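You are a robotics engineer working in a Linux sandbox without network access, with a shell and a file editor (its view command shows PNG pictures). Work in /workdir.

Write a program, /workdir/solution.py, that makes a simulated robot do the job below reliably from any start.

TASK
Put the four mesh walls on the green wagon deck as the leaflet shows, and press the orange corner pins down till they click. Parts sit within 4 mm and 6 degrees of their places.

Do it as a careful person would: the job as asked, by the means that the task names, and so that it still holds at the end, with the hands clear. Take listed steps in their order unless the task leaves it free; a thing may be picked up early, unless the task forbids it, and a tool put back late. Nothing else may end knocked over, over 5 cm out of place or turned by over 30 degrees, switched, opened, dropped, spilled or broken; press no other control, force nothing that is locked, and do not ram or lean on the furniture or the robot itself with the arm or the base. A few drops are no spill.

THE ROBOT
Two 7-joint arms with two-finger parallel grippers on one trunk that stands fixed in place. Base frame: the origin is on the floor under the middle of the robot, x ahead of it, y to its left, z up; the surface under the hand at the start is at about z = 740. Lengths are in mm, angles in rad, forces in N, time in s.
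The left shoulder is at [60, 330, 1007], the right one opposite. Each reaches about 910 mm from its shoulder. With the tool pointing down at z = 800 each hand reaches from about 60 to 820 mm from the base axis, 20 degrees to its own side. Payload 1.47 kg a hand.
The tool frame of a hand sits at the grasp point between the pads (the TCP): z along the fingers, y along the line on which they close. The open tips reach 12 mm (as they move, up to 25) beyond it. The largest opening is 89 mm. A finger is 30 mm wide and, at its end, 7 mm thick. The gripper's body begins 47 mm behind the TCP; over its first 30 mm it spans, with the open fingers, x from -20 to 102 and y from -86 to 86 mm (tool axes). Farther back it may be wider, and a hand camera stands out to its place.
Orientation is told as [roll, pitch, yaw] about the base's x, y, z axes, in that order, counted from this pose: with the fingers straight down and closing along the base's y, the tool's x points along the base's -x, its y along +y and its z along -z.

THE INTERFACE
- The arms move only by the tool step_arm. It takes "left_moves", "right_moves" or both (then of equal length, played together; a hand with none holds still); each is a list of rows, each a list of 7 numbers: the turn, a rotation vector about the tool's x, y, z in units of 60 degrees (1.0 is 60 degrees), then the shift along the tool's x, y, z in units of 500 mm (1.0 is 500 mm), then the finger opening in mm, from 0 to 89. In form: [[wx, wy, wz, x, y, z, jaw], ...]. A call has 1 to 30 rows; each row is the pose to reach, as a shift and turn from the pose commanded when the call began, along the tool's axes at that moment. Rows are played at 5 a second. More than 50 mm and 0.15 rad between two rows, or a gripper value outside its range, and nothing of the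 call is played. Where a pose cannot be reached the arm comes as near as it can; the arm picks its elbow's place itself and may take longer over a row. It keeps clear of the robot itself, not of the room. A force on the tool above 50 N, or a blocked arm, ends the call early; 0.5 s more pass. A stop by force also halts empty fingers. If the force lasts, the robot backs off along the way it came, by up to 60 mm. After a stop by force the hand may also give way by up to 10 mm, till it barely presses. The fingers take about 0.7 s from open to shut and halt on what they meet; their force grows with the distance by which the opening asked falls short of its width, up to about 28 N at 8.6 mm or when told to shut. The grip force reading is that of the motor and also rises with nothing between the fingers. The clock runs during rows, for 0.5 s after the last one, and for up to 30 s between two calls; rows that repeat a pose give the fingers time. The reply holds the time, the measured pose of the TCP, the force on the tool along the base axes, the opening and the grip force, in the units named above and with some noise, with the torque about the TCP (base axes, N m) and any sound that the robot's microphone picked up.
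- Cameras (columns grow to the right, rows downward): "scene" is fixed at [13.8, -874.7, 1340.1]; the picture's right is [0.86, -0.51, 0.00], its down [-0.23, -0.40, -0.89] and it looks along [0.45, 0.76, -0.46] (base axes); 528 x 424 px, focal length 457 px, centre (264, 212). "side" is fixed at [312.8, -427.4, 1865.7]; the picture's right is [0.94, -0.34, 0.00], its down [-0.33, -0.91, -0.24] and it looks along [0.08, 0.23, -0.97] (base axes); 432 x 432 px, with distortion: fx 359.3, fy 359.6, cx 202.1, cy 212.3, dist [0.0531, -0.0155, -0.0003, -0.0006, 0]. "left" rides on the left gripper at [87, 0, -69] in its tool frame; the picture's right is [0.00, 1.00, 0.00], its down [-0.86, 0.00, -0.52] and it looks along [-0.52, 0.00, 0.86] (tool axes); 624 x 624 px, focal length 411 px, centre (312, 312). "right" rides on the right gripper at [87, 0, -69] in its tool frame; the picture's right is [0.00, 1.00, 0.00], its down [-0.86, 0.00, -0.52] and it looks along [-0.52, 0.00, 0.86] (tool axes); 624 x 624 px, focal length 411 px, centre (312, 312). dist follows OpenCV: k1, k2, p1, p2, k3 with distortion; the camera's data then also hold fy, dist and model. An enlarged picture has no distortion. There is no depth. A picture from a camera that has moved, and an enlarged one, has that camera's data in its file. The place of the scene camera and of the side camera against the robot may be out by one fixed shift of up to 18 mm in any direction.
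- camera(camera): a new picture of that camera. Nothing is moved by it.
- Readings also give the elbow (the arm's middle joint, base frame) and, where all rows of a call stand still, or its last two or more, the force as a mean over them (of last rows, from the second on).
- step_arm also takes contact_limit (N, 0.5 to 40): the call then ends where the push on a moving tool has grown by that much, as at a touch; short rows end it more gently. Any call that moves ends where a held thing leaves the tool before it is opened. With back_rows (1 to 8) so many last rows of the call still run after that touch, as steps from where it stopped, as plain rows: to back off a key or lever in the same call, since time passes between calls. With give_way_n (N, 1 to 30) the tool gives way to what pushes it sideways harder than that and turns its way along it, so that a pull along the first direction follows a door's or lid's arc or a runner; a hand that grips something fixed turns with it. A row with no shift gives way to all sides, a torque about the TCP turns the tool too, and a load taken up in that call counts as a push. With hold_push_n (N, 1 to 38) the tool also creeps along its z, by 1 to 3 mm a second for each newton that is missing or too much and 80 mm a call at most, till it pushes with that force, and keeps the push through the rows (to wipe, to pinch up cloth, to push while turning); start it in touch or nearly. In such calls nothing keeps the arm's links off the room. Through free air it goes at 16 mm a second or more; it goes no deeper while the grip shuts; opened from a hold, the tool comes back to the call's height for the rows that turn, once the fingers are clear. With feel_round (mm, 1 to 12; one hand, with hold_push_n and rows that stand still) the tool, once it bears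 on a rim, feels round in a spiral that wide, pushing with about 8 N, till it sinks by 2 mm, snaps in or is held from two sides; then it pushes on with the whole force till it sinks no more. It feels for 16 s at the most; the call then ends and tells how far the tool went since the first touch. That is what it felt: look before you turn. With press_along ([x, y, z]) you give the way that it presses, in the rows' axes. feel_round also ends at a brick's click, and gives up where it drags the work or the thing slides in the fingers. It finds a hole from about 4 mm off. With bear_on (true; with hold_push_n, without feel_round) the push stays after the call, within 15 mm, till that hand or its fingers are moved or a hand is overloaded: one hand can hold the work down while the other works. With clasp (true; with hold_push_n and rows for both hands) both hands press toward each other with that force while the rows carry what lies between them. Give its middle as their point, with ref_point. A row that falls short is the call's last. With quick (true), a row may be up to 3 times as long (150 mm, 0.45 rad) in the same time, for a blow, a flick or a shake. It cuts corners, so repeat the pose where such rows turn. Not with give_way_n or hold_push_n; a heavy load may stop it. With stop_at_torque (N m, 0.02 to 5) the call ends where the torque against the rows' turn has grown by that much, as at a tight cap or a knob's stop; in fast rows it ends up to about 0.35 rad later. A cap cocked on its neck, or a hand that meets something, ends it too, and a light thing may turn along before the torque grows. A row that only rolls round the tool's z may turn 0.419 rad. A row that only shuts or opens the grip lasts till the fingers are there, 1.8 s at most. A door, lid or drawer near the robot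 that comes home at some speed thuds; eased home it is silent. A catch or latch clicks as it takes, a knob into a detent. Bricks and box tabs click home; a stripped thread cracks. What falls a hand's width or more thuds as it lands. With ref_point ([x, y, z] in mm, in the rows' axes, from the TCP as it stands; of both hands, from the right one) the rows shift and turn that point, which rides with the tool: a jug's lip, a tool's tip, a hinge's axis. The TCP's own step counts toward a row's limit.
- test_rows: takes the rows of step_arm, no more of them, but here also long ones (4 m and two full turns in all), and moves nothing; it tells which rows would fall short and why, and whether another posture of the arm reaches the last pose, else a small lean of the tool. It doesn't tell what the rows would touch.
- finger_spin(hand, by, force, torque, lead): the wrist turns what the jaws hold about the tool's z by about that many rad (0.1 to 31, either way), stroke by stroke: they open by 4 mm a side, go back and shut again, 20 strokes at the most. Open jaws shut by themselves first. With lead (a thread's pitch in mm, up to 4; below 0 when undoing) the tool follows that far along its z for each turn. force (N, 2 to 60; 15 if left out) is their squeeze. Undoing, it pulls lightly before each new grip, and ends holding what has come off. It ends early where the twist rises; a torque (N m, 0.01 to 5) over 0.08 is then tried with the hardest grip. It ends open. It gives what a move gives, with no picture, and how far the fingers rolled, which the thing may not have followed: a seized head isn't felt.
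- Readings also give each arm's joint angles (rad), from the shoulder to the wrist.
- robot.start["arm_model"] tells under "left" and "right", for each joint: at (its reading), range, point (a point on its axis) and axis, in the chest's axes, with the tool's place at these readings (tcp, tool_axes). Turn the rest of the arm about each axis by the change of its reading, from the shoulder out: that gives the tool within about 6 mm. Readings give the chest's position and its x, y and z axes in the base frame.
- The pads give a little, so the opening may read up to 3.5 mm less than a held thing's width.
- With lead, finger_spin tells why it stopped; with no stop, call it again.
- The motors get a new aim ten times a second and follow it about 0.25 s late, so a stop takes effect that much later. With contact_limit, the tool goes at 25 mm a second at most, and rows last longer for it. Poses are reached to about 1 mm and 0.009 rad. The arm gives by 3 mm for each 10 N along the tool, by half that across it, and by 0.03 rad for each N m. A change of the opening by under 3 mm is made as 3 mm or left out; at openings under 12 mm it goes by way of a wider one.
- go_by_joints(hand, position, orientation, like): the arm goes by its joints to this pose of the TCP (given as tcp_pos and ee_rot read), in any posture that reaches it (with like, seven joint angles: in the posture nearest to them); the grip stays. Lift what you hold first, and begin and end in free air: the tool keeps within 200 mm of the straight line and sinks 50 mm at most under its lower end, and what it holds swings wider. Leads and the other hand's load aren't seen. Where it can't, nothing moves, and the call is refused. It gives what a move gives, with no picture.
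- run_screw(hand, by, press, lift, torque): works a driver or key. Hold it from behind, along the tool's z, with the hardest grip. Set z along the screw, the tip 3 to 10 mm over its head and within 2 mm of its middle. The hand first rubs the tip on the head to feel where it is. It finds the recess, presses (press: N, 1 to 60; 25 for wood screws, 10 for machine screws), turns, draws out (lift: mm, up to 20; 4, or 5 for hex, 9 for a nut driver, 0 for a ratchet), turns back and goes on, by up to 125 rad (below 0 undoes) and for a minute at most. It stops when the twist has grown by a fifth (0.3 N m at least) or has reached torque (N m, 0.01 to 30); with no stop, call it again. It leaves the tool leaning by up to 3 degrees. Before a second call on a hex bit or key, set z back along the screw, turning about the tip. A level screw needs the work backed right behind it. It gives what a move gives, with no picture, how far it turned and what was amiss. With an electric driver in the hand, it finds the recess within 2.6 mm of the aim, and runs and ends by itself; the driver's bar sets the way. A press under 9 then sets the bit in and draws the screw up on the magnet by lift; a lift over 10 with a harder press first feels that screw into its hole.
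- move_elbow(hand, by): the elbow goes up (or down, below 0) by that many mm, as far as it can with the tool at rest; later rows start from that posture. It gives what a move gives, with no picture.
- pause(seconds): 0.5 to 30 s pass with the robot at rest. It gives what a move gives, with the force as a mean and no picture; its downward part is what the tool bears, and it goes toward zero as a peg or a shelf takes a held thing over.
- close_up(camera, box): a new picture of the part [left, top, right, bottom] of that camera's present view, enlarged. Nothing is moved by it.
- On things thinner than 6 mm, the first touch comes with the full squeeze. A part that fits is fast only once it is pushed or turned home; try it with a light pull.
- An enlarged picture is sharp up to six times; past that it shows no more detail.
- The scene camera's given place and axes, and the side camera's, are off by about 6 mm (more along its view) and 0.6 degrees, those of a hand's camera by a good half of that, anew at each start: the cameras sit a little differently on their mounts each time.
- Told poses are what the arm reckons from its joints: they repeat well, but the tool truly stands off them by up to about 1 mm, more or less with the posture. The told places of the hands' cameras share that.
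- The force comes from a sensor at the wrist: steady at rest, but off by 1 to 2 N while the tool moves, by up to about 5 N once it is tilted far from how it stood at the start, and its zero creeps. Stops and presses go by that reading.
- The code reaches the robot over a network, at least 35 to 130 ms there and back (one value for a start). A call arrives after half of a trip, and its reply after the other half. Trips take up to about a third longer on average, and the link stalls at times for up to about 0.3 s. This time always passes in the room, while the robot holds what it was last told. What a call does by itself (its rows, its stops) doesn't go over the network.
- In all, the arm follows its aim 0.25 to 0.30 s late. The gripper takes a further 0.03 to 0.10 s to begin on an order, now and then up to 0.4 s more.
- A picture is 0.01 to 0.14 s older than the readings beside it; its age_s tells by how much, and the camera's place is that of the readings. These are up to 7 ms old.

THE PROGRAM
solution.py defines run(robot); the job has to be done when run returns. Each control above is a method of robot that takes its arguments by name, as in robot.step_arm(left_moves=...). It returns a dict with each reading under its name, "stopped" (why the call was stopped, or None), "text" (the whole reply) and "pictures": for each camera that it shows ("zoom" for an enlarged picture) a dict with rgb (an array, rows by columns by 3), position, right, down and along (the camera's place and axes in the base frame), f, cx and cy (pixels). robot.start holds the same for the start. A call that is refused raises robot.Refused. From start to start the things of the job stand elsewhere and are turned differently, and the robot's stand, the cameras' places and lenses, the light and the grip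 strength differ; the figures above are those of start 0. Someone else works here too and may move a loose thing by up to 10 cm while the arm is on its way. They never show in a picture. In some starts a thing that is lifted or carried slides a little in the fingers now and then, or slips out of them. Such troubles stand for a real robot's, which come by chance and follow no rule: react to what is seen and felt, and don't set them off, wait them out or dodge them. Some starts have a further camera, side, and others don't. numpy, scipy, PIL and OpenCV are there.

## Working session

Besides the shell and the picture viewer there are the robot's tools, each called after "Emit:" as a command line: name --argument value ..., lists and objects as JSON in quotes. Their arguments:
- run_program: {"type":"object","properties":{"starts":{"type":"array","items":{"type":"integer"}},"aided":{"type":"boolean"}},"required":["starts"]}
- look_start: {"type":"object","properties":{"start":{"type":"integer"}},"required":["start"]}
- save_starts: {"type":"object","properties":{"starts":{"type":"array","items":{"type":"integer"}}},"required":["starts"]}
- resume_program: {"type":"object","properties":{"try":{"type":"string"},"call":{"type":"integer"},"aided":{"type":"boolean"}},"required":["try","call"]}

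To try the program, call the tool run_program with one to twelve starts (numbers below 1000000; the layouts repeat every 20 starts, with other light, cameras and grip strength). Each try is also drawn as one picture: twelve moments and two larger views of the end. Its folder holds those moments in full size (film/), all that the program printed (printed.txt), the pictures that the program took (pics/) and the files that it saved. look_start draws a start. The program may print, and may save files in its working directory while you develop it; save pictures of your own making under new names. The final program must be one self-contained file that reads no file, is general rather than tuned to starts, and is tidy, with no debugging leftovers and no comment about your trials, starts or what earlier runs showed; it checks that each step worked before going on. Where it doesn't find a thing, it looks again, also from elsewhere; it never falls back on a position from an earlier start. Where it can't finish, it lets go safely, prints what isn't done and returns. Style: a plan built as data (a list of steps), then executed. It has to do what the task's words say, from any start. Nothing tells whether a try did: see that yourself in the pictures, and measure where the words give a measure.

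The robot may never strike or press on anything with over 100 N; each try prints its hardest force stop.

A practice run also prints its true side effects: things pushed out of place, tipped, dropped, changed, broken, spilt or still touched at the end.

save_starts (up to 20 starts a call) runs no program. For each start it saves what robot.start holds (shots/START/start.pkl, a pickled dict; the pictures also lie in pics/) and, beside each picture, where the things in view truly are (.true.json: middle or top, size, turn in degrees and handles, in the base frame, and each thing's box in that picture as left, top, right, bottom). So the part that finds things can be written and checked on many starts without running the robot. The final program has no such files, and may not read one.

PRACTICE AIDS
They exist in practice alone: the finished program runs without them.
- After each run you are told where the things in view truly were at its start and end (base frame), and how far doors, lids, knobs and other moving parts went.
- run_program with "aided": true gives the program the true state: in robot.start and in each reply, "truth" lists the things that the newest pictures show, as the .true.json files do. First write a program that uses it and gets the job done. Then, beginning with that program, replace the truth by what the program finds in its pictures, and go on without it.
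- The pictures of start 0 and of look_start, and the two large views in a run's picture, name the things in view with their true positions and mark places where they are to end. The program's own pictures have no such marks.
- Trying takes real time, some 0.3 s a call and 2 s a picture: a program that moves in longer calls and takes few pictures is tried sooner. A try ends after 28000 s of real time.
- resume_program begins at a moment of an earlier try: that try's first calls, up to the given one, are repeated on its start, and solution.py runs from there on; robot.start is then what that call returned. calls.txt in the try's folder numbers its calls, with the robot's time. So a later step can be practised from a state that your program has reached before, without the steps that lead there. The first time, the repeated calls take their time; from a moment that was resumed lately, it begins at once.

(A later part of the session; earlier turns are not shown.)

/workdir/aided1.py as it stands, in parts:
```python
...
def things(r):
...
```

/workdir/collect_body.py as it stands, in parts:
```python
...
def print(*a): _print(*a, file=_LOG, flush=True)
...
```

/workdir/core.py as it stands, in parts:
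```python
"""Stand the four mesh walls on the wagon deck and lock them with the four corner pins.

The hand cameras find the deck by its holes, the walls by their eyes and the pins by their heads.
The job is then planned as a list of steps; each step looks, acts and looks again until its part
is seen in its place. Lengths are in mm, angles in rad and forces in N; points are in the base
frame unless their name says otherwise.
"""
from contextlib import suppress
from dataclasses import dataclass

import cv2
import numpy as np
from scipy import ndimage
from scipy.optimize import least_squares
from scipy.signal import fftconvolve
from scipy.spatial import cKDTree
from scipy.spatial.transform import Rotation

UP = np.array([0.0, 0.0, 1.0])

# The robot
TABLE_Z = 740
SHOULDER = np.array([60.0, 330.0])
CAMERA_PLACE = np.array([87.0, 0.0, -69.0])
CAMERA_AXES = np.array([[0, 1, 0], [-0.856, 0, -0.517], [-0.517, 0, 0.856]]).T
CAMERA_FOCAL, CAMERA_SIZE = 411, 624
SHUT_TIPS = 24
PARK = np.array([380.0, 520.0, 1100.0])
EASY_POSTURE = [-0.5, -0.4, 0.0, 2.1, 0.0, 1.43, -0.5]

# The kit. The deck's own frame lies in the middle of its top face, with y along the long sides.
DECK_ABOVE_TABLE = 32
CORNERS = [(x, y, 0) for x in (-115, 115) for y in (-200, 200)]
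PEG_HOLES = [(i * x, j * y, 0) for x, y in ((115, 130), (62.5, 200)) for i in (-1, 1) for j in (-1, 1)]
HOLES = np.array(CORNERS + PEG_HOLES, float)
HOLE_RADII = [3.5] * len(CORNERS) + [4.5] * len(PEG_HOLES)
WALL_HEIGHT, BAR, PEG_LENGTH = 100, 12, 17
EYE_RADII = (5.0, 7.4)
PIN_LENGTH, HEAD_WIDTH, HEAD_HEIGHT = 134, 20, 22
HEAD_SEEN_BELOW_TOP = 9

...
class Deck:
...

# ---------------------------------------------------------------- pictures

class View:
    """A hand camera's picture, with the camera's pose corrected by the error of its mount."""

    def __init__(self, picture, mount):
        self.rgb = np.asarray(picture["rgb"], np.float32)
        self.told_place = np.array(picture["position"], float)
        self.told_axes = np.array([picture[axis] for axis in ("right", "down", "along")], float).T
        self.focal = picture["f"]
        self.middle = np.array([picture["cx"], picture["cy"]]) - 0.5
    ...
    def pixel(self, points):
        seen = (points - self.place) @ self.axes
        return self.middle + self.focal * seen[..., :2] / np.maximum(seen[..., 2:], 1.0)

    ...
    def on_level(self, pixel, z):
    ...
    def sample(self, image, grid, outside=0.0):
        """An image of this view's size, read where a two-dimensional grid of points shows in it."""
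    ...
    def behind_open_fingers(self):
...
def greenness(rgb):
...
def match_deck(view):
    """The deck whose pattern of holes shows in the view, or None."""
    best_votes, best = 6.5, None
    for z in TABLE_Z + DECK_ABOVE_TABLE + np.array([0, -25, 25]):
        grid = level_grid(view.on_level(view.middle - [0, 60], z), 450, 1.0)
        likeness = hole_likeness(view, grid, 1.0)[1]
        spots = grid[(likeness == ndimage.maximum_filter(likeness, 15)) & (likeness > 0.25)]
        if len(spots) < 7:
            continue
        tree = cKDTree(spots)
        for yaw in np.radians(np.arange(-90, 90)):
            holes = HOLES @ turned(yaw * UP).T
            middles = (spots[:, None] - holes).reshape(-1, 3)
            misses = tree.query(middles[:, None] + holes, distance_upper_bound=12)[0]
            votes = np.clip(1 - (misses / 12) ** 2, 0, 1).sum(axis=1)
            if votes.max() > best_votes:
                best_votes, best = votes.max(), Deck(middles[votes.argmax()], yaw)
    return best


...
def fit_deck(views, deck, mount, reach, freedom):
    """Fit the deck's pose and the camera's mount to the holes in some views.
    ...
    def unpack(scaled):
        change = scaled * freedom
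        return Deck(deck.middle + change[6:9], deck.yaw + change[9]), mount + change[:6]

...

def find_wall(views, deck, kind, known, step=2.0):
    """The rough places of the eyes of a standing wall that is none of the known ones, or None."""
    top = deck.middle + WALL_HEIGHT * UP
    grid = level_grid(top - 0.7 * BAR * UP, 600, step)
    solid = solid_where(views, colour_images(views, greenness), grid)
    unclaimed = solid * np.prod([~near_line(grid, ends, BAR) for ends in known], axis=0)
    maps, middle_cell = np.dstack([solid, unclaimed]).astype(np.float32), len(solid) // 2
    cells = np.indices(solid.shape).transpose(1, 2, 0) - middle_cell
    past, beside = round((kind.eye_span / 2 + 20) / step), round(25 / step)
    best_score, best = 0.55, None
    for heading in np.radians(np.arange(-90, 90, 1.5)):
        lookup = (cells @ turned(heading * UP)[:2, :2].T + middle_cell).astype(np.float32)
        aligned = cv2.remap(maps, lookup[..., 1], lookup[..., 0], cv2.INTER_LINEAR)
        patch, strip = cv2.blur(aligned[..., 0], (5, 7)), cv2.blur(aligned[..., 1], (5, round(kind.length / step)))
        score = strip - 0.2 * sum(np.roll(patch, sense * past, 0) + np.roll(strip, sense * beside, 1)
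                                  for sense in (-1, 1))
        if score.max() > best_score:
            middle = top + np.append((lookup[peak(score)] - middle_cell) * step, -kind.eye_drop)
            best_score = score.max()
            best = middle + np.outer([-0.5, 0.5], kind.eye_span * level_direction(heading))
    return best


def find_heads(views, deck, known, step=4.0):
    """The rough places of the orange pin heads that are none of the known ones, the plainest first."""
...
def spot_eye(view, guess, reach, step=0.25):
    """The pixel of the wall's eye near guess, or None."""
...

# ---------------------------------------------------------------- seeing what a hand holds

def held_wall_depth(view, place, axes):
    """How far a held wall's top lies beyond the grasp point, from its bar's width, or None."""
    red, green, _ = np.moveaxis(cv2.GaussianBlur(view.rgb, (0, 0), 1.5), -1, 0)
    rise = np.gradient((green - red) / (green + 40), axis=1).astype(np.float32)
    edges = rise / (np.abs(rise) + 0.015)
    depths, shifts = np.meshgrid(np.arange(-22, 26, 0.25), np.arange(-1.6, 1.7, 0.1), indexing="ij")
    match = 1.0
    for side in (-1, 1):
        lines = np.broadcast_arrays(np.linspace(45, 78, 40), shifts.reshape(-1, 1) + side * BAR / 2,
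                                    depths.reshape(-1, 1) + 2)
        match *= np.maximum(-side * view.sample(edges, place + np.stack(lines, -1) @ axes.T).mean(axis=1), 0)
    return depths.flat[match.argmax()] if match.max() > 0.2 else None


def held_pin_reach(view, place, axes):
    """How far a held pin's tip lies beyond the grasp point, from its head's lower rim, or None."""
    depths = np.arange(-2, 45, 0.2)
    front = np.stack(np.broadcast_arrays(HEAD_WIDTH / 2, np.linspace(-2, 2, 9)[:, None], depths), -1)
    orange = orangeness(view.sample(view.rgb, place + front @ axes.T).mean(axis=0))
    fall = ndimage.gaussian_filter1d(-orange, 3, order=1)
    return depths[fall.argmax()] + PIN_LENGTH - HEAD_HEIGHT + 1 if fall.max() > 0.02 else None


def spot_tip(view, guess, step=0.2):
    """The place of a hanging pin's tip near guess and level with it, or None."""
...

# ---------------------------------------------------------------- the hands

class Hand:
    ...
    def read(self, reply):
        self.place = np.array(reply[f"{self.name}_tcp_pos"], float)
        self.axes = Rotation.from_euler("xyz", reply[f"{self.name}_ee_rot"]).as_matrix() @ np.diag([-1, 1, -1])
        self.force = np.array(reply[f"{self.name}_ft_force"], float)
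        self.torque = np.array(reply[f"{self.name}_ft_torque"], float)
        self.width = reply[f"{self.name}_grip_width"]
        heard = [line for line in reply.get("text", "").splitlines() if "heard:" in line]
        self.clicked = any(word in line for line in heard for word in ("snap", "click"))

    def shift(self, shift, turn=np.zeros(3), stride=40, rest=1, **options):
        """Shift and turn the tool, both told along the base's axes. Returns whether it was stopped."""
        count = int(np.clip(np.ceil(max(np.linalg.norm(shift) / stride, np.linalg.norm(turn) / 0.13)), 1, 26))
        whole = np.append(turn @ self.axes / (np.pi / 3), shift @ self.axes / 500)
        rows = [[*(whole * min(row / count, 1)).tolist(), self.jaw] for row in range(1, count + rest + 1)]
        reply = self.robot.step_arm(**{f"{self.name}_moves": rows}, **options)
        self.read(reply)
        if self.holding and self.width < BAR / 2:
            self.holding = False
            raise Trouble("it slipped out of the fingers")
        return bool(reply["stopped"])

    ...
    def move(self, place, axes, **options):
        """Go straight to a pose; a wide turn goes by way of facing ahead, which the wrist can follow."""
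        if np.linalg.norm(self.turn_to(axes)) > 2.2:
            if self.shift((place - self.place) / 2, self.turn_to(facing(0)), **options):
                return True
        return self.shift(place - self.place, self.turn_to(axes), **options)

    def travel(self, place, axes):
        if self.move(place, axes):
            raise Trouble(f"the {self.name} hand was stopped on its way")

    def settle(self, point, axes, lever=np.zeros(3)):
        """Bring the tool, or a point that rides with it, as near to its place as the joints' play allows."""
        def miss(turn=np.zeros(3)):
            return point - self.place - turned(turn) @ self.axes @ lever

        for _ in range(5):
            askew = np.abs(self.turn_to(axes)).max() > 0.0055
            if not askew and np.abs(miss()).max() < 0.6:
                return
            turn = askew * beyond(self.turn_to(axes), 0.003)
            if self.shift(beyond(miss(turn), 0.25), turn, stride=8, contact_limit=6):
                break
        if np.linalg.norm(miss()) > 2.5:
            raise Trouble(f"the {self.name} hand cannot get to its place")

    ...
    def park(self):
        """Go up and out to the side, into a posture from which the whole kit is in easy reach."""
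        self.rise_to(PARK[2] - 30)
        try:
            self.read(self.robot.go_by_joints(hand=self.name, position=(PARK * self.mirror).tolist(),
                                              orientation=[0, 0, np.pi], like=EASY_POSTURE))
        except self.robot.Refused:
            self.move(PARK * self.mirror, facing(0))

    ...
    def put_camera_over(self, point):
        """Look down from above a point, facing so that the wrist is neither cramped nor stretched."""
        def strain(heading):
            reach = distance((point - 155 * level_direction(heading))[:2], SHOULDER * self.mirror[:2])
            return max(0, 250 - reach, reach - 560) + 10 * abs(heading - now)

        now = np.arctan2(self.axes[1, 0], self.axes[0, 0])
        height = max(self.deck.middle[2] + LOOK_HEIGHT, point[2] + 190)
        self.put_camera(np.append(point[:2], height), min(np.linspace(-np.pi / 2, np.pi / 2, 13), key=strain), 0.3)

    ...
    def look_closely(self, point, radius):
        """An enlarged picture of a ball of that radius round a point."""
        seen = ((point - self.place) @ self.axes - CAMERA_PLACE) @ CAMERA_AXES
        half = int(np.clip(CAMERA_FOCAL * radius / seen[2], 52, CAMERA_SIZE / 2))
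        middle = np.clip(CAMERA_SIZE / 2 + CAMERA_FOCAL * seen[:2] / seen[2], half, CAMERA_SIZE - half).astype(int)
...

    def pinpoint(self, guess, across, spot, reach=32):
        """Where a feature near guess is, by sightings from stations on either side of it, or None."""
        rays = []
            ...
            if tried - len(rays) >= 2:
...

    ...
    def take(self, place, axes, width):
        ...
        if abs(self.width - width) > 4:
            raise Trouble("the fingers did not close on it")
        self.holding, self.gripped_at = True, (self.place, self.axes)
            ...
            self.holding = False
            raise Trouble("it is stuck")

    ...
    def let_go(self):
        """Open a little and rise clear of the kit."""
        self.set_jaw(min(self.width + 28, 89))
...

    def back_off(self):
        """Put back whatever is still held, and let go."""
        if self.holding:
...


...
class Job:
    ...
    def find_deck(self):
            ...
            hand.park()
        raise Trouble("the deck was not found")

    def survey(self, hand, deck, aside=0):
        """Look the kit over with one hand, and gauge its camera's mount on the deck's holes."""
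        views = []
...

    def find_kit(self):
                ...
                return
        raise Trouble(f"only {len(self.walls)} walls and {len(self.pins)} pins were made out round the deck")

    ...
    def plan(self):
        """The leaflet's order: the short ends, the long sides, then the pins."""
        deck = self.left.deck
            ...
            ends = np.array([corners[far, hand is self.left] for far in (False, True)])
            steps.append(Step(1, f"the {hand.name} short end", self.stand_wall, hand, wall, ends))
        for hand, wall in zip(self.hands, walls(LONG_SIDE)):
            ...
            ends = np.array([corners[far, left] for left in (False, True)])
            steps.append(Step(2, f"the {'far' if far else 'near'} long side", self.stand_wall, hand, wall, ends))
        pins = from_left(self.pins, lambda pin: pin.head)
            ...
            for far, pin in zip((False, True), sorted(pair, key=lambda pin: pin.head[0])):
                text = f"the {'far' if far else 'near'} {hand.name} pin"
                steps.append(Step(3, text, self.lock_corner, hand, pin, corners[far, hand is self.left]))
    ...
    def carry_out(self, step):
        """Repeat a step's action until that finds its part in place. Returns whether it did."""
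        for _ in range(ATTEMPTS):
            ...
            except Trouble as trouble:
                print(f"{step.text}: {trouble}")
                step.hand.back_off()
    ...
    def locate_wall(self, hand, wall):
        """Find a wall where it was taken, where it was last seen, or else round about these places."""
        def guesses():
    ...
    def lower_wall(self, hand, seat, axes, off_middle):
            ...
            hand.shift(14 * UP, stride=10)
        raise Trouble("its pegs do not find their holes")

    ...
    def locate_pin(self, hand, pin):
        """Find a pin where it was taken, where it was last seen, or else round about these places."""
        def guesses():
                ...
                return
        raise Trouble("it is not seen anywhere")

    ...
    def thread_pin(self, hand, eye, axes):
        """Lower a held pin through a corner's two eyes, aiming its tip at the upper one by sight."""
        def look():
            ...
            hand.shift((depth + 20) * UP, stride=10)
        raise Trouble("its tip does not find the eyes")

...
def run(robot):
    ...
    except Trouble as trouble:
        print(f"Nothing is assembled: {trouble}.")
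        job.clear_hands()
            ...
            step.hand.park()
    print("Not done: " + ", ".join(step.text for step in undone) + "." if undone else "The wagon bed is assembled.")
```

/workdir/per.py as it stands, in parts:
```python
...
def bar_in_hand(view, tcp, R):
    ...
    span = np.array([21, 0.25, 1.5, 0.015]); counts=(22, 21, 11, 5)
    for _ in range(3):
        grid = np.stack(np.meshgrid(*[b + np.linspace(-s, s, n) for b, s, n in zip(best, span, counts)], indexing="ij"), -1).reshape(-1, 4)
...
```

```bash
cd /workdir && cat > edit1.py <<'E'
import re
s=open('v/core_v2.py').read()
def rep(a,b,n=1):
    global s
    assert s.count(a)>=1,a
    if n==1: assert s.count(a)==1,(s.count(a),a)
    s=s.replace(a,b)
head,rest=s.split("# ---------------------------------------------------------------- pictures")
s=rest.split("# ---------------------------------------------------------------- the hands")[0]
HEAD='''"""Stand the four mesh walls on the wagon deck and lock them with the four corner pins.

The hand cameras find the deck by its holes, the walls by their eyes and the pins by their heads.
The job is then planned as a list of steps; each step looks, acts and looks again until its part
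is seen in its place. A wall that falls is found by its frame and picked up as it lies. Lengths
are in mm, angles in rad and forces in N; points are in the base frame unless told otherwise.
"""
from contextlib import suppress
from dataclasses import dataclass, field
from itertools import product

import cv2
import numpy as np
from scipy import ndimage
from scipy.optimize import least_squares
from scipy.signal import fftconvolve
from scipy.spatial import cKDTree
from scipy.spatial.transform import Rotation

AHEAD, LEFT, UP = np.eye(3)
QUARTER = np.pi / 2

# The robot. Places are the left arm's; the right arm's are mirrored.
TABLE_Z = 740
SHOULDER = np.array([60.0, 330.0, 1007.0])
WRIST, WRIST_REACH = np.array([0.0, 0.0, -298.0]), 700
CAMERA_PLACE = np.array([87.0, 0.0, -69.0])
CAMERA_AXES = np.array([[0, 1, 0], [-0.856, 0, -0.517], [-0.517, 0, 0.856]]).T
CAMERA_FOCAL, CAMERA_SIZE = 411, 624
SHUT_TIPS = 24
PARK = np.array([380.0, 520.0, 1100.0])
EASY_POSTURE = [-0.5, -0.4, 0.0, 2.1, 0.0, 1.43, -0.5]

# The room that a hand takes on its way in, as blocks of (least x, most x, most y, most z) in the tool's frame.
HAND_BLOCKS = np.array([(-15, 15, 23, 24), (-15, 15, 30, 0), (-13, 13, 52, -25), (-13, 13, 70, -42),
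                        (-28, 28, 52, -45), (0, 108, 13, -65), (-56, 38, 40, -82)])

# The kit. The deck's own frame lies in the middle of its top face, with y along the long sides.
DECK_ABOVE_TABLE = 32
CORNERS = [(x, y, 0) for x in (-115, 115) for y in (-200, 200)]
PEG_HOLES = [(i * x, j * y, 0) for x, y in ((115, 130), (62.5, 200)) for i in (-1, 1) for j in (-1, 1)]
HOLES = np.array(CORNERS + PEG_HOLES, float)
HOLE_RADII = [3.5] * len(CORNERS) + [4.5] * len(PEG_HOLES)
DECK_BARS = ([((x - 12, -212, -20), (x + 12, 212, 2)) for x in (-115, 115)]
             + [((-125, y - 12, -20), (125, y + 12, 2)) for y in (-200, -70, 70, 200)])
WALL_HEIGHT, BAR = 100, 12
PEG_LENGTH, PEG_RADIUS = 17, 3.5
EYE_HEIGHT, EYE_RADII = 18, (5.0, 7.4)
PIN_LENGTH, HEAD_WIDTH, HEAD_HEIGHT = 134, 20, 22
HEAD_SEEN_BELOW_TOP = 9

# The way of working. Heights are counted from the deck.
GRIP_DEPTH, GRIP_PLAY = 14, 10
CARRY_HEIGHT, TURNING_HEIGHT, LOOK_HEIGHT = 268, 390, 320
SHOWING_PLACE = np.array([420.0, 50.0, 1070.0])
PASSING_PLACE = np.array([360.0, -130.0, 1110.0])
PRESS_FORCE = 36
ATTEMPTS = 8

# Camera stations of the left hand as (place, heading, lean).
DECK_SEARCH = [((400, 30, 1170), 0, 0.45), ((400, 250, 1170), 0, 0.45), ((560, 120, 1130), 0, 0.45),
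               ((420, 150, 1170), 0, 0.0)]
SURVEY_FROM_DECK = [((-20, 30, 360), 0, 0.45), ((130, 0, 320), 0, 0.0), ((40, -60, 400), -QUARTER, 0.0),
                    ((150, 290, 390), 0, 0.0), ((70, 340, 400), 0, 0.45), ((60, 230, 390), QUARTER, 0.0),
                    ((-10, 130, 320), QUARTER, 0.25)]


class Trouble(Exception):
    """Something did not go as planned; the text says what."""


# ---------------------------------------------------------------- geometry

def unit(vectors):
    return vectors / np.linalg.norm(vectors, axis=-1, keepdims=True)


def distance(points, point):
    return np.linalg.norm(points - point, axis=-1)


def turned(rotation_vector):
    return Rotation.from_rotvec(rotation_vector).as_matrix()


def level_direction(heading):
    return np.array([np.cos(heading), np.sin(heading), 0.0])


def facing(heading, lean=0.0):
    """Tool axes with the fingers down and the camera towards heading, leaning out that way."""
    return turned(heading * UP) @ np.diag([1.0, -1.0, -1.0]) @ turned([0, lean, 0])


def upright_along(line, towards):
    """Axes with z down and x level along a line, in the sense nearer to towards."""
    return facing(np.arctan2(line[1], line[0]) + np.pi * (line @ towards < 0))


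def level_grid(middle, half, step):
    ticks = np.arange(-half, half + step / 2, step)
    x, y = np.meshgrid(ticks, ticks, indexing="ij")
    return middle + np.stack([x, y, 0 * x], axis=-1)


def box_points(least, most, counts=(2, 2, 2)):
    """Points spread evenly through a box; its corners unless more are asked for."""
    return np.array(list(product(*map(np.linspace, least, most, counts))))


def beyond(values, margin):
    """The values, each brought nearer to zero by a margin."""
    return values - np.clip(values, -margin, margin)


def peak(values):
    return np.unravel_index(values.argmax(), values.shape)


def cross_rays(rays):
    """The point nearest to some (origin, direction) rays, and by how much the worst one misses it."""
    across = [np.eye(3) - np.outer(direction, direction) for _, direction in rays]
    point = np.linalg.lstsq(sum(across), sum(a @ ray[0] for a, ray in zip(across, rays)), rcond=None)[0]
    return point, max(np.linalg.norm(a @ (point - ray[0])) for a, ray in zip(across, rays))


@dataclass(eq=False)
class Pose:
    """A frame: its place, and its axes as the columns of a matrix."""
    place: np.ndarray
    axes: np.ndarray

    def point(self, own):
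        return self.place + np.asarray(own, float) @ self.axes.T

    def own(self, points):
        return (points - self.place) @ self.axes

    def __matmul__(self, inner):
        return Pose(self.point(inner.place), self.axes @ inner.axes)

    def inverse(self):
        return Pose(self.own(0), self.axes.T)

    def moved(self, shift):
        return Pose(self.place + shift, self.axes)

    def at_height(self, z):
        return self.moved((z - self.place[2]) * UP)

    def end_for_end(self):
        return Pose(self.place, self.axes * [-1, -1, 1])


@dataclass(frozen=True)
class WallKind:
    """A wall's measures. Its own frame lies in the middle of its top, with x along it and z down."""
    length: float
    peg_span: float
    eye_span: float
    eye_drop: float

    def eyes(self):
        return np.array([[end * self.eye_span / 2, 0, self.eye_drop] for end in (-1, 1)])

    def bounds(self):
        half = self.eye_span / 2 + EYE_RADII[1]
        return box_points((-half, -BAR / 2 - 2, -2), (half, BAR / 2 + 2, WALL_HEIGHT + 2))

    def rods(self):
        """Points along the bars, posts, eyes and pegs, with their rod's direction and half width."""
        post = (self.length - BAR) / 2
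        rods = [((-post, 0, z), (post, 0, z), 20, BAR / 2) for z in (BAR / 2, WALL_HEIGHT - BAR / 2)]
        for x, start, length, count, half in ((post, BAR, WALL_HEIGHT - 2 * BAR, 8, BAR / 2),
                                              (self.eye_span / 2, self.eye_drop, EYE_HEIGHT, 4, EYE_RADII[1]),
                                              (self.peg_span / 2, WALL_HEIGHT, PEG_LENGTH, 4, PEG_RADIUS)):
            rods += [((end, 0, start + 2), (end, 0, start + length - 2), count, half) for end in (-x, x)]
        samples = [(point, unit(np.subtract(last, first)), half)
                   for first, last, count, half in rods for point in np.linspace(first, last, count)]
        return [np.array(column) for column in zip(*samples)]

    def standing(self, eyes):
        """The pose of an upright wall with its eyes at these places."""
        return Pose(eyes.mean(axis=0) + self.eye_drop * UP, upright_along(eyes[1] - eyes[0], AHEAD + LEFT))


SHORT_END = WallKind(length=200, peg_span=125, eye_span=230, eye_drop=22)
LONG_SIDE = WallKind(length=370, peg_span=260, eye_span=400, eye_drop=0)
WALL_MIDDLE, WALL_FOOT = WALL_HEIGHT / 2 * UP, WALL_HEIGHT * UP


# ---------------------------------------------------------------- pictures'''
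rep('class View:','class View(Pose):')
rep('seen = (points - self.place) @ self.axes','seen = self.own(points)')
rep('Deck(middles[votes.argmax()], yaw)','Pose(middles[votes.argmax()], turned(yaw * UP))')
rep('return Deck(deck.middle + change[6:9], deck.yaw + change[9]), mount + change[:6]','return Pose(deck.place + change[6:9], turned(change[9] * UP) @ deck.axes), mount + change[:6]')
rep('deck.middle','deck.place',0)
rep('def find_wall(views, deck, kind, known, step=2.0):\n    """The rough places of the eyes of a standing wall that is none of the known ones, or None."""',
    'def find_standing_wall(views, deck, kind, known, step=2.0):\n    """The rough pose of a standing wall that lies between none of the known pairs of eyes, or None."""')
rep('''            middle = top + np.append((lookup[peak(score)] - middle_cell) * step, -kind.eye_drop)
            best_score = score.max()
            best = middle + np.outer([-0.5, 0.5], kind.eye_span * level_direction(heading))
''','''            best_score = score.max()
            best = Pose(top + np.append((lookup[peak(score)] - middle_cell) * step, 0), facing(heading))
''')
rep('def held_wall_depth(view, place, axes):','def held_wall_depth(view, tool):')
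rep('place + np.stack(lines, -1) @ axes.T','tool.point(np.stack(lines, -1))')
rep('def held_pin_reach(view, place, axes):','def held_pin_reach(view, tool):')
rep('place + front @ axes.T','tool.point(front)')
rep('# ---------------------------------------------------------------- seeing what a hand holds','''# ---------------------------------------------------------------- finding a wall in any pose

def fresh_paint(view, known):
    """1 where a view shows solid green, 0 where one of the known boxes accounts for that, else -1."""
    solid = cv2.morphologyEx(cv2.GaussianBlur(greenness(view.rgb), (0, 0), 0.7), cv2.MORPH_OPEN, np.ones((5, 5)))
    fresh = np.ones_like(solid)
    for corners in known:
        if view.own(corners)[:, 2].min() > 1:
            cv2.fillConvexPoly(fresh, cv2.convexHull(view.pixel(corners).round().astype(np.int32)), 0)
    return np.minimum(2 * solid - 1, fresh) * ~view.behind_open_fingers()


def outline_score(views, kind):
    """A function that tells, for many poses of a wall, how well its rods' outlines lie on the views' edges."""
    points, directions, halves = kind.rods()
    shades = [np.where(view.behind_open_fingers()[..., None], np.nan,
                       np.log(cv2.GaussianBlur(view.rgb, (0, 0), 0.7) + 12)) for view in views]

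    def score(places, axes):
        total = 0
        for view, shade in zip(views, shades):
            across = unit(np.cross(directions, points - (view.place - places)[:, None] @ axes))
            rim = halves[:, None] * np.where(halves[:, None] == BAR / 2, np.abs(across).sum(-1, keepdims=True), 1)
            for side in (-across, across):
                inner, outer = (view.sample(shade, places[:, None] + (points + side * (rim + out)) @ axes.swapaxes(1, 2),
                                            np.nan) for out in (-1, 1))
                contrast, greener = distance(inner, outer), (inner - outer) @ [-1, 1, 0]
                total += np.nansum(contrast / (contrast + 0.5) + greener / (np.abs(greener) + 0.15), axis=1)
        return total / (4 * len(points) * len(views))

    return score


def climb(score, places, axes, kind, strides, chance):
    """Better a crowd of a wall's poses by random steps, the best replacing the worst. Returns the winner."""
    scores, few = score(places, axes), len(places) // 25
    for stride in strides:
        shifts, turns = stride * chance.random((len(places), 1)) * chance.normal(size=(2, len(places), 3))
        new_places, new_axes = places + shifts, axes @ turned(turns / [70, kind.length / 2, kind.length / 2])
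        new_scores = score(new_places, new_axes)
        better = new_scores > scores
        order = np.argsort(np.maximum(scores, new_scores))
        for crowd, new in ((places, new_places), (axes, new_axes), (scores, new_scores)):
            crowd[better] = new[better]
            crowd[order[:few]] = crowd[order[-few:]]
    return scores.max(), Pose(places[scores.argmax()], axes[scores.argmax()])


def fit_wall(views, kind, near, known, step=4.0, draws=60000):
    """The pose of a wall near a point, however it lies, or None. known are the boxes of other green things."""
    grid = np.array([level_grid(near + height * UP, 340, step) for height in np.arange(-160, 160, step)])
    rows = grid.reshape(-1, *grid.shape[2:])
    paint = np.maximum(np.mean([view.sample(fresh_paint(view, known), rows) for view in views], axis=0), 0)
    paint = paint.reshape(grid.shape[:3]).astype(float)
    lure, points, chance = paint + 2 * ndimage.gaussian_filter(paint, 1.5), kind.rods()[0], np.random.default_rng(0)
    if not paint.any():
        return None

    def cover(places, axes):
        x, y, z = np.moveaxis(places[:, None] + points @ axes.swapaxes(1, 2) - grid[0, 0, 0], -1, 0) / step
        return ndimage.map_coordinates(lure, [z, x, y], order=1).mean(axis=1)

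    first, second = chance.choice(grid.reshape(-1, 3), (2, draws), p=paint.ravel() ** 3 / (paint ** 3).sum())
    along = unit(second - first + chance.normal(size=(draws, 3)))
    down = unit(np.cross(along, chance.normal(size=(draws, 3))))
    axes = np.stack([along, np.cross(down, along), down], axis=-1)
    places = (first + second) / 2 + along * chance.normal(0, kind.length / 4, (draws, 1)) - down * BAR / 2
    likely = np.argsort(cover(places, axes))[-300:]
    covered, rough = climb(cover, places[likely], axes[likely], kind, np.geomspace(20, 2, 150), chance)
    outline = outline_score(views, kind)
    fits = [climb(outline, np.tile(pose.place, (60, 1)), np.tile(pose.axes, (60, 1, 1)), kind,
                  np.geomspace(8, 0.3, 80), chance) for pose in (rough, rough @ Pose(WALL_FOOT, turned(np.pi * AHEAD)))]
    outlined, pose = max(fits, key=lambda fit: fit[0])
    return pose if covered > 0.4 and outlined > 0.15 else None


# ---------------------------------------------------------------- seeing what a hand holds''')
open('core.py','w').write(HEAD+s+open('tail3.py').read())
E
cat > tail3.py <<'E'
# ---------------------------------------------------------------- the hands

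class Hand(Pose):
    """One arm with its gripper and camera. It keeps the deck's pose as this arm reckons it."""

    def __init__(self, robot, name):
        self.robot, self.name = robot, name
        self.side = 1 if name == "left" else -1
        self.mirror = np.array([1, self.side, 1])
        self.inward = -self.side * QUARTER
        self.mount = np.zeros(6)
        self.deck = None
        self.jaw = 89
        self.holding = False
        self.put_back_at = None
        self.read(robot.start)

    def read(self, reply):
        self.place = np.array(reply[f"{self.name}_tcp_pos"], float)
        self.axes = Rotation.from_euler("xyz", reply[f"{self.name}_ee_rot"]).as_matrix() @ np.diag([-1, 1, -1])
        self.force = np.array(reply[f"{self.name}_ft_force"], float)
        self.width = reply[f"{self.name}_grip_width"]
        heard = [line for line in reply.get("text", "").splitlines() if "heard:" in line]
        self.clicked = any(word in line for line in heard for word in ("snap", "click"))

    # Moving

    def shift(self, shift, turn=np.zeros(3), stride=40, rest=1, **options):
        """Shift and turn the tool, both told along the base's axes. Returns whether it was stopped."""
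        count = int(np.clip(np.ceil(max(np.linalg.norm(shift) / stride, np.linalg.norm(turn) / 0.13)), 1, 26))
        whole = np.append(turn @ self.axes / (np.pi / 3), shift @ self.axes / 500)
        rows = [[*(whole * min(row / count, 1)).tolist(), self.jaw] for row in range(1, count + rest + 1)]
        reply = self.robot.step_arm(**{f"{self.name}_moves": rows}, **options)
        self.read(reply)
        if self.holding and self.width < BAR / 2:
            self.holding = False
            raise Trouble("it slipped out of the fingers")
        return bool(reply["stopped"])

    def turn_to(self, axes):
        return Rotation.from_matrix(axes @ self.axes.T).as_rotvec()

    def move(self, pose, **options):
        """Go straight to a pose; a wide turn goes by way of facing ahead, which the wrist can follow."""
        if np.linalg.norm(self.turn_to(pose.axes)) > 2.2:
            if self.shift((pose.place - self.place) / 2, self.turn_to(facing(0)), **options):
                return True
        return self.shift(pose.place - self.place, self.turn_to(pose.axes), **options)

    def travel(self, pose):
        if self.move(pose):
            raise Trouble(f"the {self.name} hand was stopped on its way")

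    def settle(self, pose, lever=np.zeros(3)):
        """Bring the tool, or a point that rides with it, as near to a pose as the joints' play allows."""
        def miss(turn=np.zeros(3)):
            return pose.place - self.place - turned(turn) @ self.axes @ lever

        for _ in range(5):
            askew = np.abs(self.turn_to(pose.axes)).max() > 0.0055
            if not askew and np.abs(miss()).max() < 0.6:
                return
            turn = askew * beyond(self.turn_to(pose.axes), 0.003)
            if self.shift(beyond(miss(turn), 0.25), turn, stride=8, contact_limit=6):
                break
        if np.linalg.norm(miss()) > 2.5:
            raise Trouble(f"the {self.name} hand cannot get to its place")

    def rise_to(self, z):
        if self.place[2] < z - 2:
            self.shift((z - self.place[2]) * UP)

    def set_jaw(self, opening):
        self.jaw, self.holding = opening, False
        self.shift(np.zeros(3), rest=3)

    def park(self):
        """Go up and out to the side, into a posture from which the whole kit is in easy reach."""
        self.rise_to(PARK[2] - 30)
        try:
            self.read(self.robot.go_by_joints(hand=self.name, position=(PARK * self.mirror).tolist(),
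                                              orientation=[0, 0, np.pi], like=EASY_POSTURE))
        except self.robot.Refused:
            self.move(Pose(PARK * self.mirror, facing(0)))

    # Looking

    def put_camera(self, place, heading, lean):
        self.jaw = 89
        axes = facing(heading, lean)
        self.travel(Pose(place - axes @ CAMERA_PLACE, axes))

    def put_camera_over(self, point):
        """Look down from above a point, facing so that the wrist is neither cramped nor stretched."""
        def strain(heading):
            reach = distance((point - 155 * level_direction(heading))[:2], (SHOULDER * self.mirror)[:2])
            return max(0, 250 - reach, reach - 560) + 10 * abs(heading - now)

        now = np.arctan2(self.axes[1, 0], self.axes[0, 0])
        height = max(self.deck.place[2] + LOOK_HEIGHT, point[2] + 190)
        self.put_camera(np.append(point[:2], height), min(np.linspace(-QUARTER, QUARTER, 13), key=strain), 0.3)

    def look(self):
        return View(self.robot.camera(camera=self.name)["pictures"][self.name], self.mount)

    def look_closely(self, point, radius):
        """An enlarged picture of a ball of that radius round a point."""
        seen = (self.own(point) - CAMERA_PLACE) @ CAMERA_AXES
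        half = int(np.clip(CAMERA_FOCAL * radius / seen[2], 52, CAMERA_SIZE / 2))
        middle = np.clip(CAMERA_SIZE / 2 + CAMERA_FOCAL * seen[:2] / seen[2], half, CAMERA_SIZE - half).astype(int)
        box = [*(middle - half).tolist(), *(middle + half).tolist()]
        return View(self.robot.close_up(camera=self.name, box=box)["pictures"]["zoom"], self.mount)

    def pinpoint(self, guess, across, spot, reach=32):
        """Where a feature near guess is, by sightings from stations on either side of it, or None."""
        rays = []
        for tried, offset in enumerate((-30, 30, -5, 55)):
            if tried - len(rays) >= 2:
                break
            self.put_camera_over(guess + offset * across)
            view = self.look_closely(guess, reach + 14)
            pixel = spot(view, guess, reach)
            if pixel is None:
                continue
            ray = (view.place, view.ray(pixel))
            for other in rays:
                point, miss = cross_rays([other, ray])
                if miss < 0.7 and distance(other[0], ray[0]) > 20 and abs(point[2] - guess[2]) < 60:
                    return point
            rays.append(ray)
        return None

    def look_round(self, point, line, length):
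        """Pictures from above of the wider surroundings of a stretch of that length along a line."""
        stations = Pose(point, upright_along(line, AHEAD)).at_height(self.deck.place[2] + 200)
        views = []
        for row, along in enumerate(np.linspace(-0.5, 0.5, 3) * (length + 40)):
            for across in np.array([-130, 0, 130]) * (-1) ** row:
                self.put_camera_over(stations.point([along, across, 0]))
                views.append(self.look())
        return views

    def look_across(self, point):
        """Pictures from this hand's own side of what the other hand shows at a point."""
        views = []
        for bearing, slant in ((0, 0.7), (-0.45, 0.85), (0, 1.1), (0.45, 0.85)):
            heading = self.inward + bearing
            station = point + 350 * (np.cos(slant) * UP - np.sin(slant) * level_direction(heading))
            self.put_camera(station, heading, slant + 0.4)
            views.append(self.look())
        return views

    # Handling

    def grasp(self, grip, width, play, feel=0):
        """Come in along the fingers, the last bit by feel if asked, and grip a part of that width."""
        self.jaw = width + 2 * play
        self.travel(grip.moved(-60 * grip.axes[:, 2]))
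        near = grip.moved(-feel * grip.axes[:, 2])
        if self.move(near, stride=8, contact_limit=6):
            raise Trouble("the fingers met something on their way in")
        self.settle(near)
        if feel:
            self.shift(1.6 * feel * grip.axes[:, 2], stride=3, contact_limit=3)
        self.set_jaw(0)
        if not -4 < self.width - width < 6:
            raise Trouble("the fingers did not close on it")
        self.holding, self.put_back_at = True, Pose(self.place, self.axes)

    def take(self, grip, width, feel=0):
        """Come over a part, grip it and draw it off what it stands in or lies on."""
        self.jaw = width + 2 * GRIP_PLAY
        self.travel(grip.moved(-130 * grip.axes[:, 2]))
        self.grasp(grip, width, GRIP_PLAY, feel)
        away = -grip.axes[:, 2] if grip.axes[2, 2] < -0.98 else UP
        if self.shift(30 * away, stride=12, rest=0, contact_limit=20):
            self.holding = False
            raise Trouble("it is stuck")

    def carry_over(self, pose, height=CARRY_HEIGHT):
        """Lift what is held clear of the kit and carry it over a pose."""
        self.rise_to(self.deck.place[2] + height)
        self.travel(pose.at_height(max(self.deck.place[2] + height, pose.place[2])))

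    def clear_of(self, grip):
        """A pose drawn back from a grip in the air and off to this hand's own side."""
        return grip.moved(-65 * grip.axes[:, 2] + 130 * self.side * LEFT)

    def withdraw(self):
        """Let go of what the other hand holds in the air, and get out of its way."""
        self.set_jaw(60)
        clear = self.clear_of(self)
        self.shift(-65 * self.axes[:, 2], stride=20)
        self.move(clear)
        self.park()

    def let_go(self):
        """Open a little and rise clear of the kit."""
        self.set_jaw(min(self.width + 2 * GRIP_PLAY, 89))
        self.rise_to(self.deck.place[2] + LOOK_HEIGHT - 90)

    def back_off(self):
        """Put back whatever is still held, and let go."""
        if self.holding:
            with suppress(Trouble):
                self.carry_over(self.put_back_at, max(CARRY_HEIGHT, self.place[2] - self.deck.place[2]))
                self.settle(self.put_back_at.at_height(self.place[2]))
                self.move(self.put_back_at, stride=8, contact_limit=6)
        self.let_go()


# ---------------------------------------------------------------- the parts and their steps

@dataclass(eq=False)
class Wall:
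    kind: WallKind
    pose: Pose
    taken_to: Pose = None
    in_hand: Pose = None
    missed_grips: list = field(default_factory=list)

    def eyes(self):
        return self.pose.point(self.kind.eyes())


@dataclass(eq=False)
class Pin:
    head: np.ndarray
    taken_to: np.ndarray = None
    clicked: bool = False


@dataclass(frozen=True)
class Grip:
    """A way to hold a wall's long bar. Rolled by a quarter turn, the fingers pinch its edges from above the mesh."""
    along: float = 0
    roll: float = 0
    bar_z: float = BAR / 2

    def pinches(self):
        return abs(self.roll) == QUARTER

    def on_wall(self):
        depth = -SHUT_TIPS if self.pinches() else GRIP_DEPTH - BAR / 2
        return Pose(self.bar_z * UP, turned(self.roll * AHEAD)) @ Pose(np.array([self.along, 0, depth]), np.eye(3))


GRIPS = [Grip(along, roll, bar_z) for along in range(-60, 61, 5)
         for roll, bar_z in [*product((0, -0.17, 0.17), [BAR / 2]),
                             *product((-QUARTER, QUARTER), (BAR / 2, WALL_HEIGHT - BAR / 2))]]


@dataclass
class Step:
    stage: int
    text: str
    action: callable
    hand: Hand
    part: object
    on_deck: np.ndarray


def is_straight(axes):
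    """Whether a frame's z is, near enough, along that of the frame it is told in."""
    return abs(axes[2, 2]) > np.cos(0.035)


class Job:
    def __init__(self, robot):
        self.hands = self.left, self.right = Hand(robot, "left"), Hand(robot, "right")
        self.walls, self.pins = [], []

    def helper_of(self, hand):
        return self.right if hand is self.left else self.left

    # Looking the kit over

    def clear_hands(self):
        for hand in self.hands:
            hand.rise_to(PARK[2] - 30)
        for hand in sorted(self.hands, key=lambda hand: -hand.side * hand.place[1]):
            hand.park()

    def find_deck(self):
        for hand in self.hands:
            for place, heading, lean in DECK_SEARCH:
                hand.put_camera(place * hand.mirror, heading * hand.side, lean)
                view = hand.look()
                deck = match_deck(view)
                if deck is not None:
                    return hand, fit_deck([view], deck, hand.mount, 12, [0] * 6 + [20, 20, 20, 0.1])[0]
            hand.park()
        raise Trouble("the deck was not found")

    def survey(self, hand, deck, aside=0):
        """Look the kit over with one hand, and gauge its camera's mount on the deck's holes."""
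        views = []
        for place, heading, lean in SURVEY_FROM_DECK:
            hand.put_camera(deck.place + np.add(place, [aside, aside, 0]) * hand.mirror, heading * hand.side, lean)
            views.append(hand.look())
        hand.park()
        for reach in (14, 4):
            deck, mount, agreed = fit_deck(views, deck, hand.mount, reach, [4] * 3 + [0.007] * 3 + [20, 20, 20, 0.1])
            hand.deck, hand.mount = deck, mount
        return views, agreed >= 24

    def find_kit(self):
        first, deck = self.find_deck()
        views = []
        for aside in (0, 35, -35):
            gauged = []
            for hand in (first, self.helper_of(first)):
                new_views, good = self.survey(hand, deck, aside)
                views += new_views
                gauged.append(good)
            deck, self.walls = first.deck, []
            for kind in (LONG_SIDE, LONG_SIDE, SHORT_END, SHORT_END):
                pose = find_standing_wall(views, deck, kind, [wall.eyes() for wall in self.walls])
                self.walls += [] if pose is None else [Wall(kind, pose)]
            self.pins = [Pin(head) for head in find_heads(views, deck, [])]
            if all(gauged) and len(self.walls) == len(self.pins) == 4:
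                return
        raise Trouble(f"only {len(self.walls)} walls and {len(self.pins)} pins were made out round the deck")

    # The plan

    def plan(self):
        """The leaflet's order: the short ends, the long sides, then the pins."""
        corners = {(x > 0, y > 0): np.array([x, y, 0.0]) for x, y, _ in CORNERS}
        steps = []

        def walls(kind):
            return sorted((wall for wall in self.walls if wall.kind is kind), key=lambda wall: -wall.pose.place[1])

        for hand, wall in zip(self.hands, walls(SHORT_END)):
            ends = np.array([corners[far, hand is self.left] for far in (False, True)])
            steps.append(Step(1, f"the {hand.name} short end", self.stand_wall, hand, wall, ends))
        for hand, wall in zip(self.hands, walls(LONG_SIDE)):
            far = (hand is self.left) == (self.left.deck.place[1] >= 0)
            ends = np.array([corners[far, left] for left in (False, True)])
            steps.append(Step(2, f"the {'far' if far else 'near'} long side", self.stand_wall, hand, wall, ends))
        pins = sorted(self.pins, key=lambda pin: -pin.head[1])
        for hand, pair in zip(self.hands, (pins[:2], pins[2:])):
            for far, pin in zip((False, True), sorted(pair, key=lambda pin: pin.head[0])):
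                text = f"the {'far' if far else 'near'} {hand.name} pin"
                steps.append(Step(3, text, self.lock_corner, hand, pin, corners[far, hand is self.left]))
        return steps

    def carry_out(self, step):
        """Repeat a step's action until that finds its part in place. Returns whether it did."""
        helper = self.helper_of(step.hand)
        for _ in range(ATTEMPTS):
            try:
                if step.action(step.hand, step.part, step.on_deck):
                    return True
            except Trouble as trouble:
                print(f"{step.text}: {trouble}")
                if distance(helper.place, PARK * helper.mirror) > 20:
                    helper.back_off()
                    helper.park()
                step.hand.back_off()
        return False

    # Finding a wall

    def sight_wall(self, hand, kind, guess):
        """The pose of a wall by its eyes if it stands upright where it is guessed to, or None."""
        eyes = guess.point(kind.eyes())
        for end in np.argsort(distance(eyes, hand.place)):
            eye = hand.pinpoint(eyes[end], guess.axes[:, 1], spot_eye)
            if eye is None or (np.abs((eye - eyes[end]) @ guess.axes) > [25, 5, 5.5]).any():
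                return None
            eyes[end] = eye
        return kind.standing(eyes) if abs(distance(*eyes) - kind.eye_span) < 3 else None

    def search_wall(self, hand, wall, near):
        """The pose of a wall that stands, leans or lies round about a pose, or None."""
        known = [hand.deck.point(box_points(*bar)) for bar in DECK_BARS]
        known += [other.pose.point(other.kind.bounds()) for other in self.walls if other is not wall]
        for _ in range(3):
            middle = near.point(WALL_MIDDLE)
            views = hand.look_round(middle, near.axes[:, 0], wall.kind.length)
            near = fit_wall(views, wall.kind, middle, known)
            if near is None or distance(near.point(WALL_MIDDLE), middle) < 110:
                return near
        return None

    def locate_wall(self, hand, wall, seat):
        """Find a wall where it was taken, where it was last seen, or else round about these places."""
        def sightings():
            places = [pose for pose in (wall.taken_to, wall.pose) if pose is not None]
            yield from (self.sight_wall(hand, wall.kind, pose) for pose in places if is_straight(pose.axes))
            yield from (self.search_wall(hand, wall, pose) for pose in (*places, seat, Pose(hand.deck.place, seat.axes)))

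        pose = next(filter(None, sightings()), None)
        if pose is None:
            raise Trouble("it is not seen anywhere")
        wall.pose, wall.taken_to = pose, None

    # Picking a wall up

    def choose_grip(self, hand, wall):
        """The plainest grip on a wall for which the hand has room and reach, and the wall's pose to go with it."""
        balls = [(other.pose.point(box_points((-other.kind.eye_span / 2, 0, 6), (other.kind.eye_span / 2, 0, 94),
                                              (50, 1, 10))), BAR / 2) for other in self.walls if other is not wall]
        balls += [(pin.head - np.outer(np.linspace(0, PIN_LENGTH, 20), UP), HEAD_WIDTH / 2) for pin in self.pins]
        balls += [(hand.deck.point(box_points((-125, -210, 0), (125, 210, 0), (21, 35, 1))), 0),
                  (level_grid(np.append(wall.pose.place[:2], hand.deck.place[2] - DECK_ABOVE_TABLE), 240, 20), 0)]
        middles = np.concatenate([points.reshape(-1, 3) for points, _ in balls])
        radii = np.concatenate([np.full(points.size // 3, radius) for points, radius in balls])

        def cost(choice):
            grip, pose = choice
            tool = pose @ grip.on_wall()
            x, y, z = tool.own(middles).T[..., None]
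            least_x, most_x, most_y, most_z = HAND_BLOCKS.T
            gaps = np.maximum(np.maximum(least_x - x, x - most_x), np.maximum(np.abs(y) - most_y, z - most_z))
            crowding = max(0, 4 - (gaps.min(axis=1) - radii).min())
            stretch = max(0, distance(tool.point(WRIST), SHOULDER * hand.mirror) - WRIST_REACH)
            lean = np.arccos(np.clip(-tool.axes[2, 2], -1, 1))
            missed = sum(distance(tool.point(WRIST / 4), other.point(WRIST / 4)) < 20 for other in wall.missed_grips)
            awkward = abs(grip.along) / 30 + (6 if grip.pinches() else 12 * abs(grip.roll)) + 6 * lean ** 3
            return crowding + stretch / 5 + awkward + 4 * missed - 0.3 * tool.axes[:, 0] @ [1, -hand.side, 0]

        return min(product(GRIPS, (wall.pose, wall.pose.end_for_end())), key=cost)

    def pick_up(self, hand, wall):
        """Get a wall into the hand by its top bar. Returns whether it surely sits square in the fingers."""
        grip, wall.pose = self.choose_grip(hand, wall)
        tool = wall.pose @ grip.on_wall()
        wall.missed_grips.append(tool)
        hand.take(tool, BAR, feel=8 * grip.pinches())
        wall.missed_grips.pop()
        wall.in_hand = grip.on_wall().inverse()
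        wall.in_hand.place[0] = hand.put_back_at.own(wall.pose.point(WALL_FOOT))[0]
        if grip.pinches():
            self.regrip(hand, wall)
        return is_straight(wall.pose.axes) and not grip.roll

    def gauge_wall(self, hand, wall):
        """Show a held wall to the other hand's camera, to learn how it sits in the fingers."""
        helper = self.helper_of(hand)
        showing = Pose(SHOWING_PLACE * hand.mirror, facing(0))
        hand.carry_over(showing, TURNING_HEIGHT if hand.axes[2, 2] > -0.5 else CARRY_HEIGHT)
        hand.travel(showing)
        middle = (hand @ wall.in_hand).point(WALL_MIDDLE)
        seen = fit_wall(helper.look_across(middle), wall.kind, middle, self.green_things(helper, wall))
        helper.park()
        if seen is None:
            raise Trouble("it is not seen in the fingers")
        seen = hand.inverse() @ hand.deck @ helper.deck.inverse() @ seen
        wall.in_hand = seen if seen.axes[0, 0] > 0 else seen.end_for_end()

    def pass_wall(self, giver, taker, wall, grip):
        """Hand a wall over in the air; grip is the taker's pose in the wall's frame."""
        tool = giver @ wall.in_hand @ grip
        taker.travel(taker.clear_of(tool))
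        try:
            taker.grasp(tool, BAR, play=22)
        except Trouble:
            taker.withdraw()
            raise
        wall.in_hand = grip.inverse()
        taker.put_back_at = Pose(taker.deck.point(WALL_MIDDLE), facing(taker.inward))
        giver.withdraw()

    def regrip(self, hand, wall):
        """Change a pinch for the plain grip, while the other hand lets the wall hang from its end post."""
        def bring(holder, axes):
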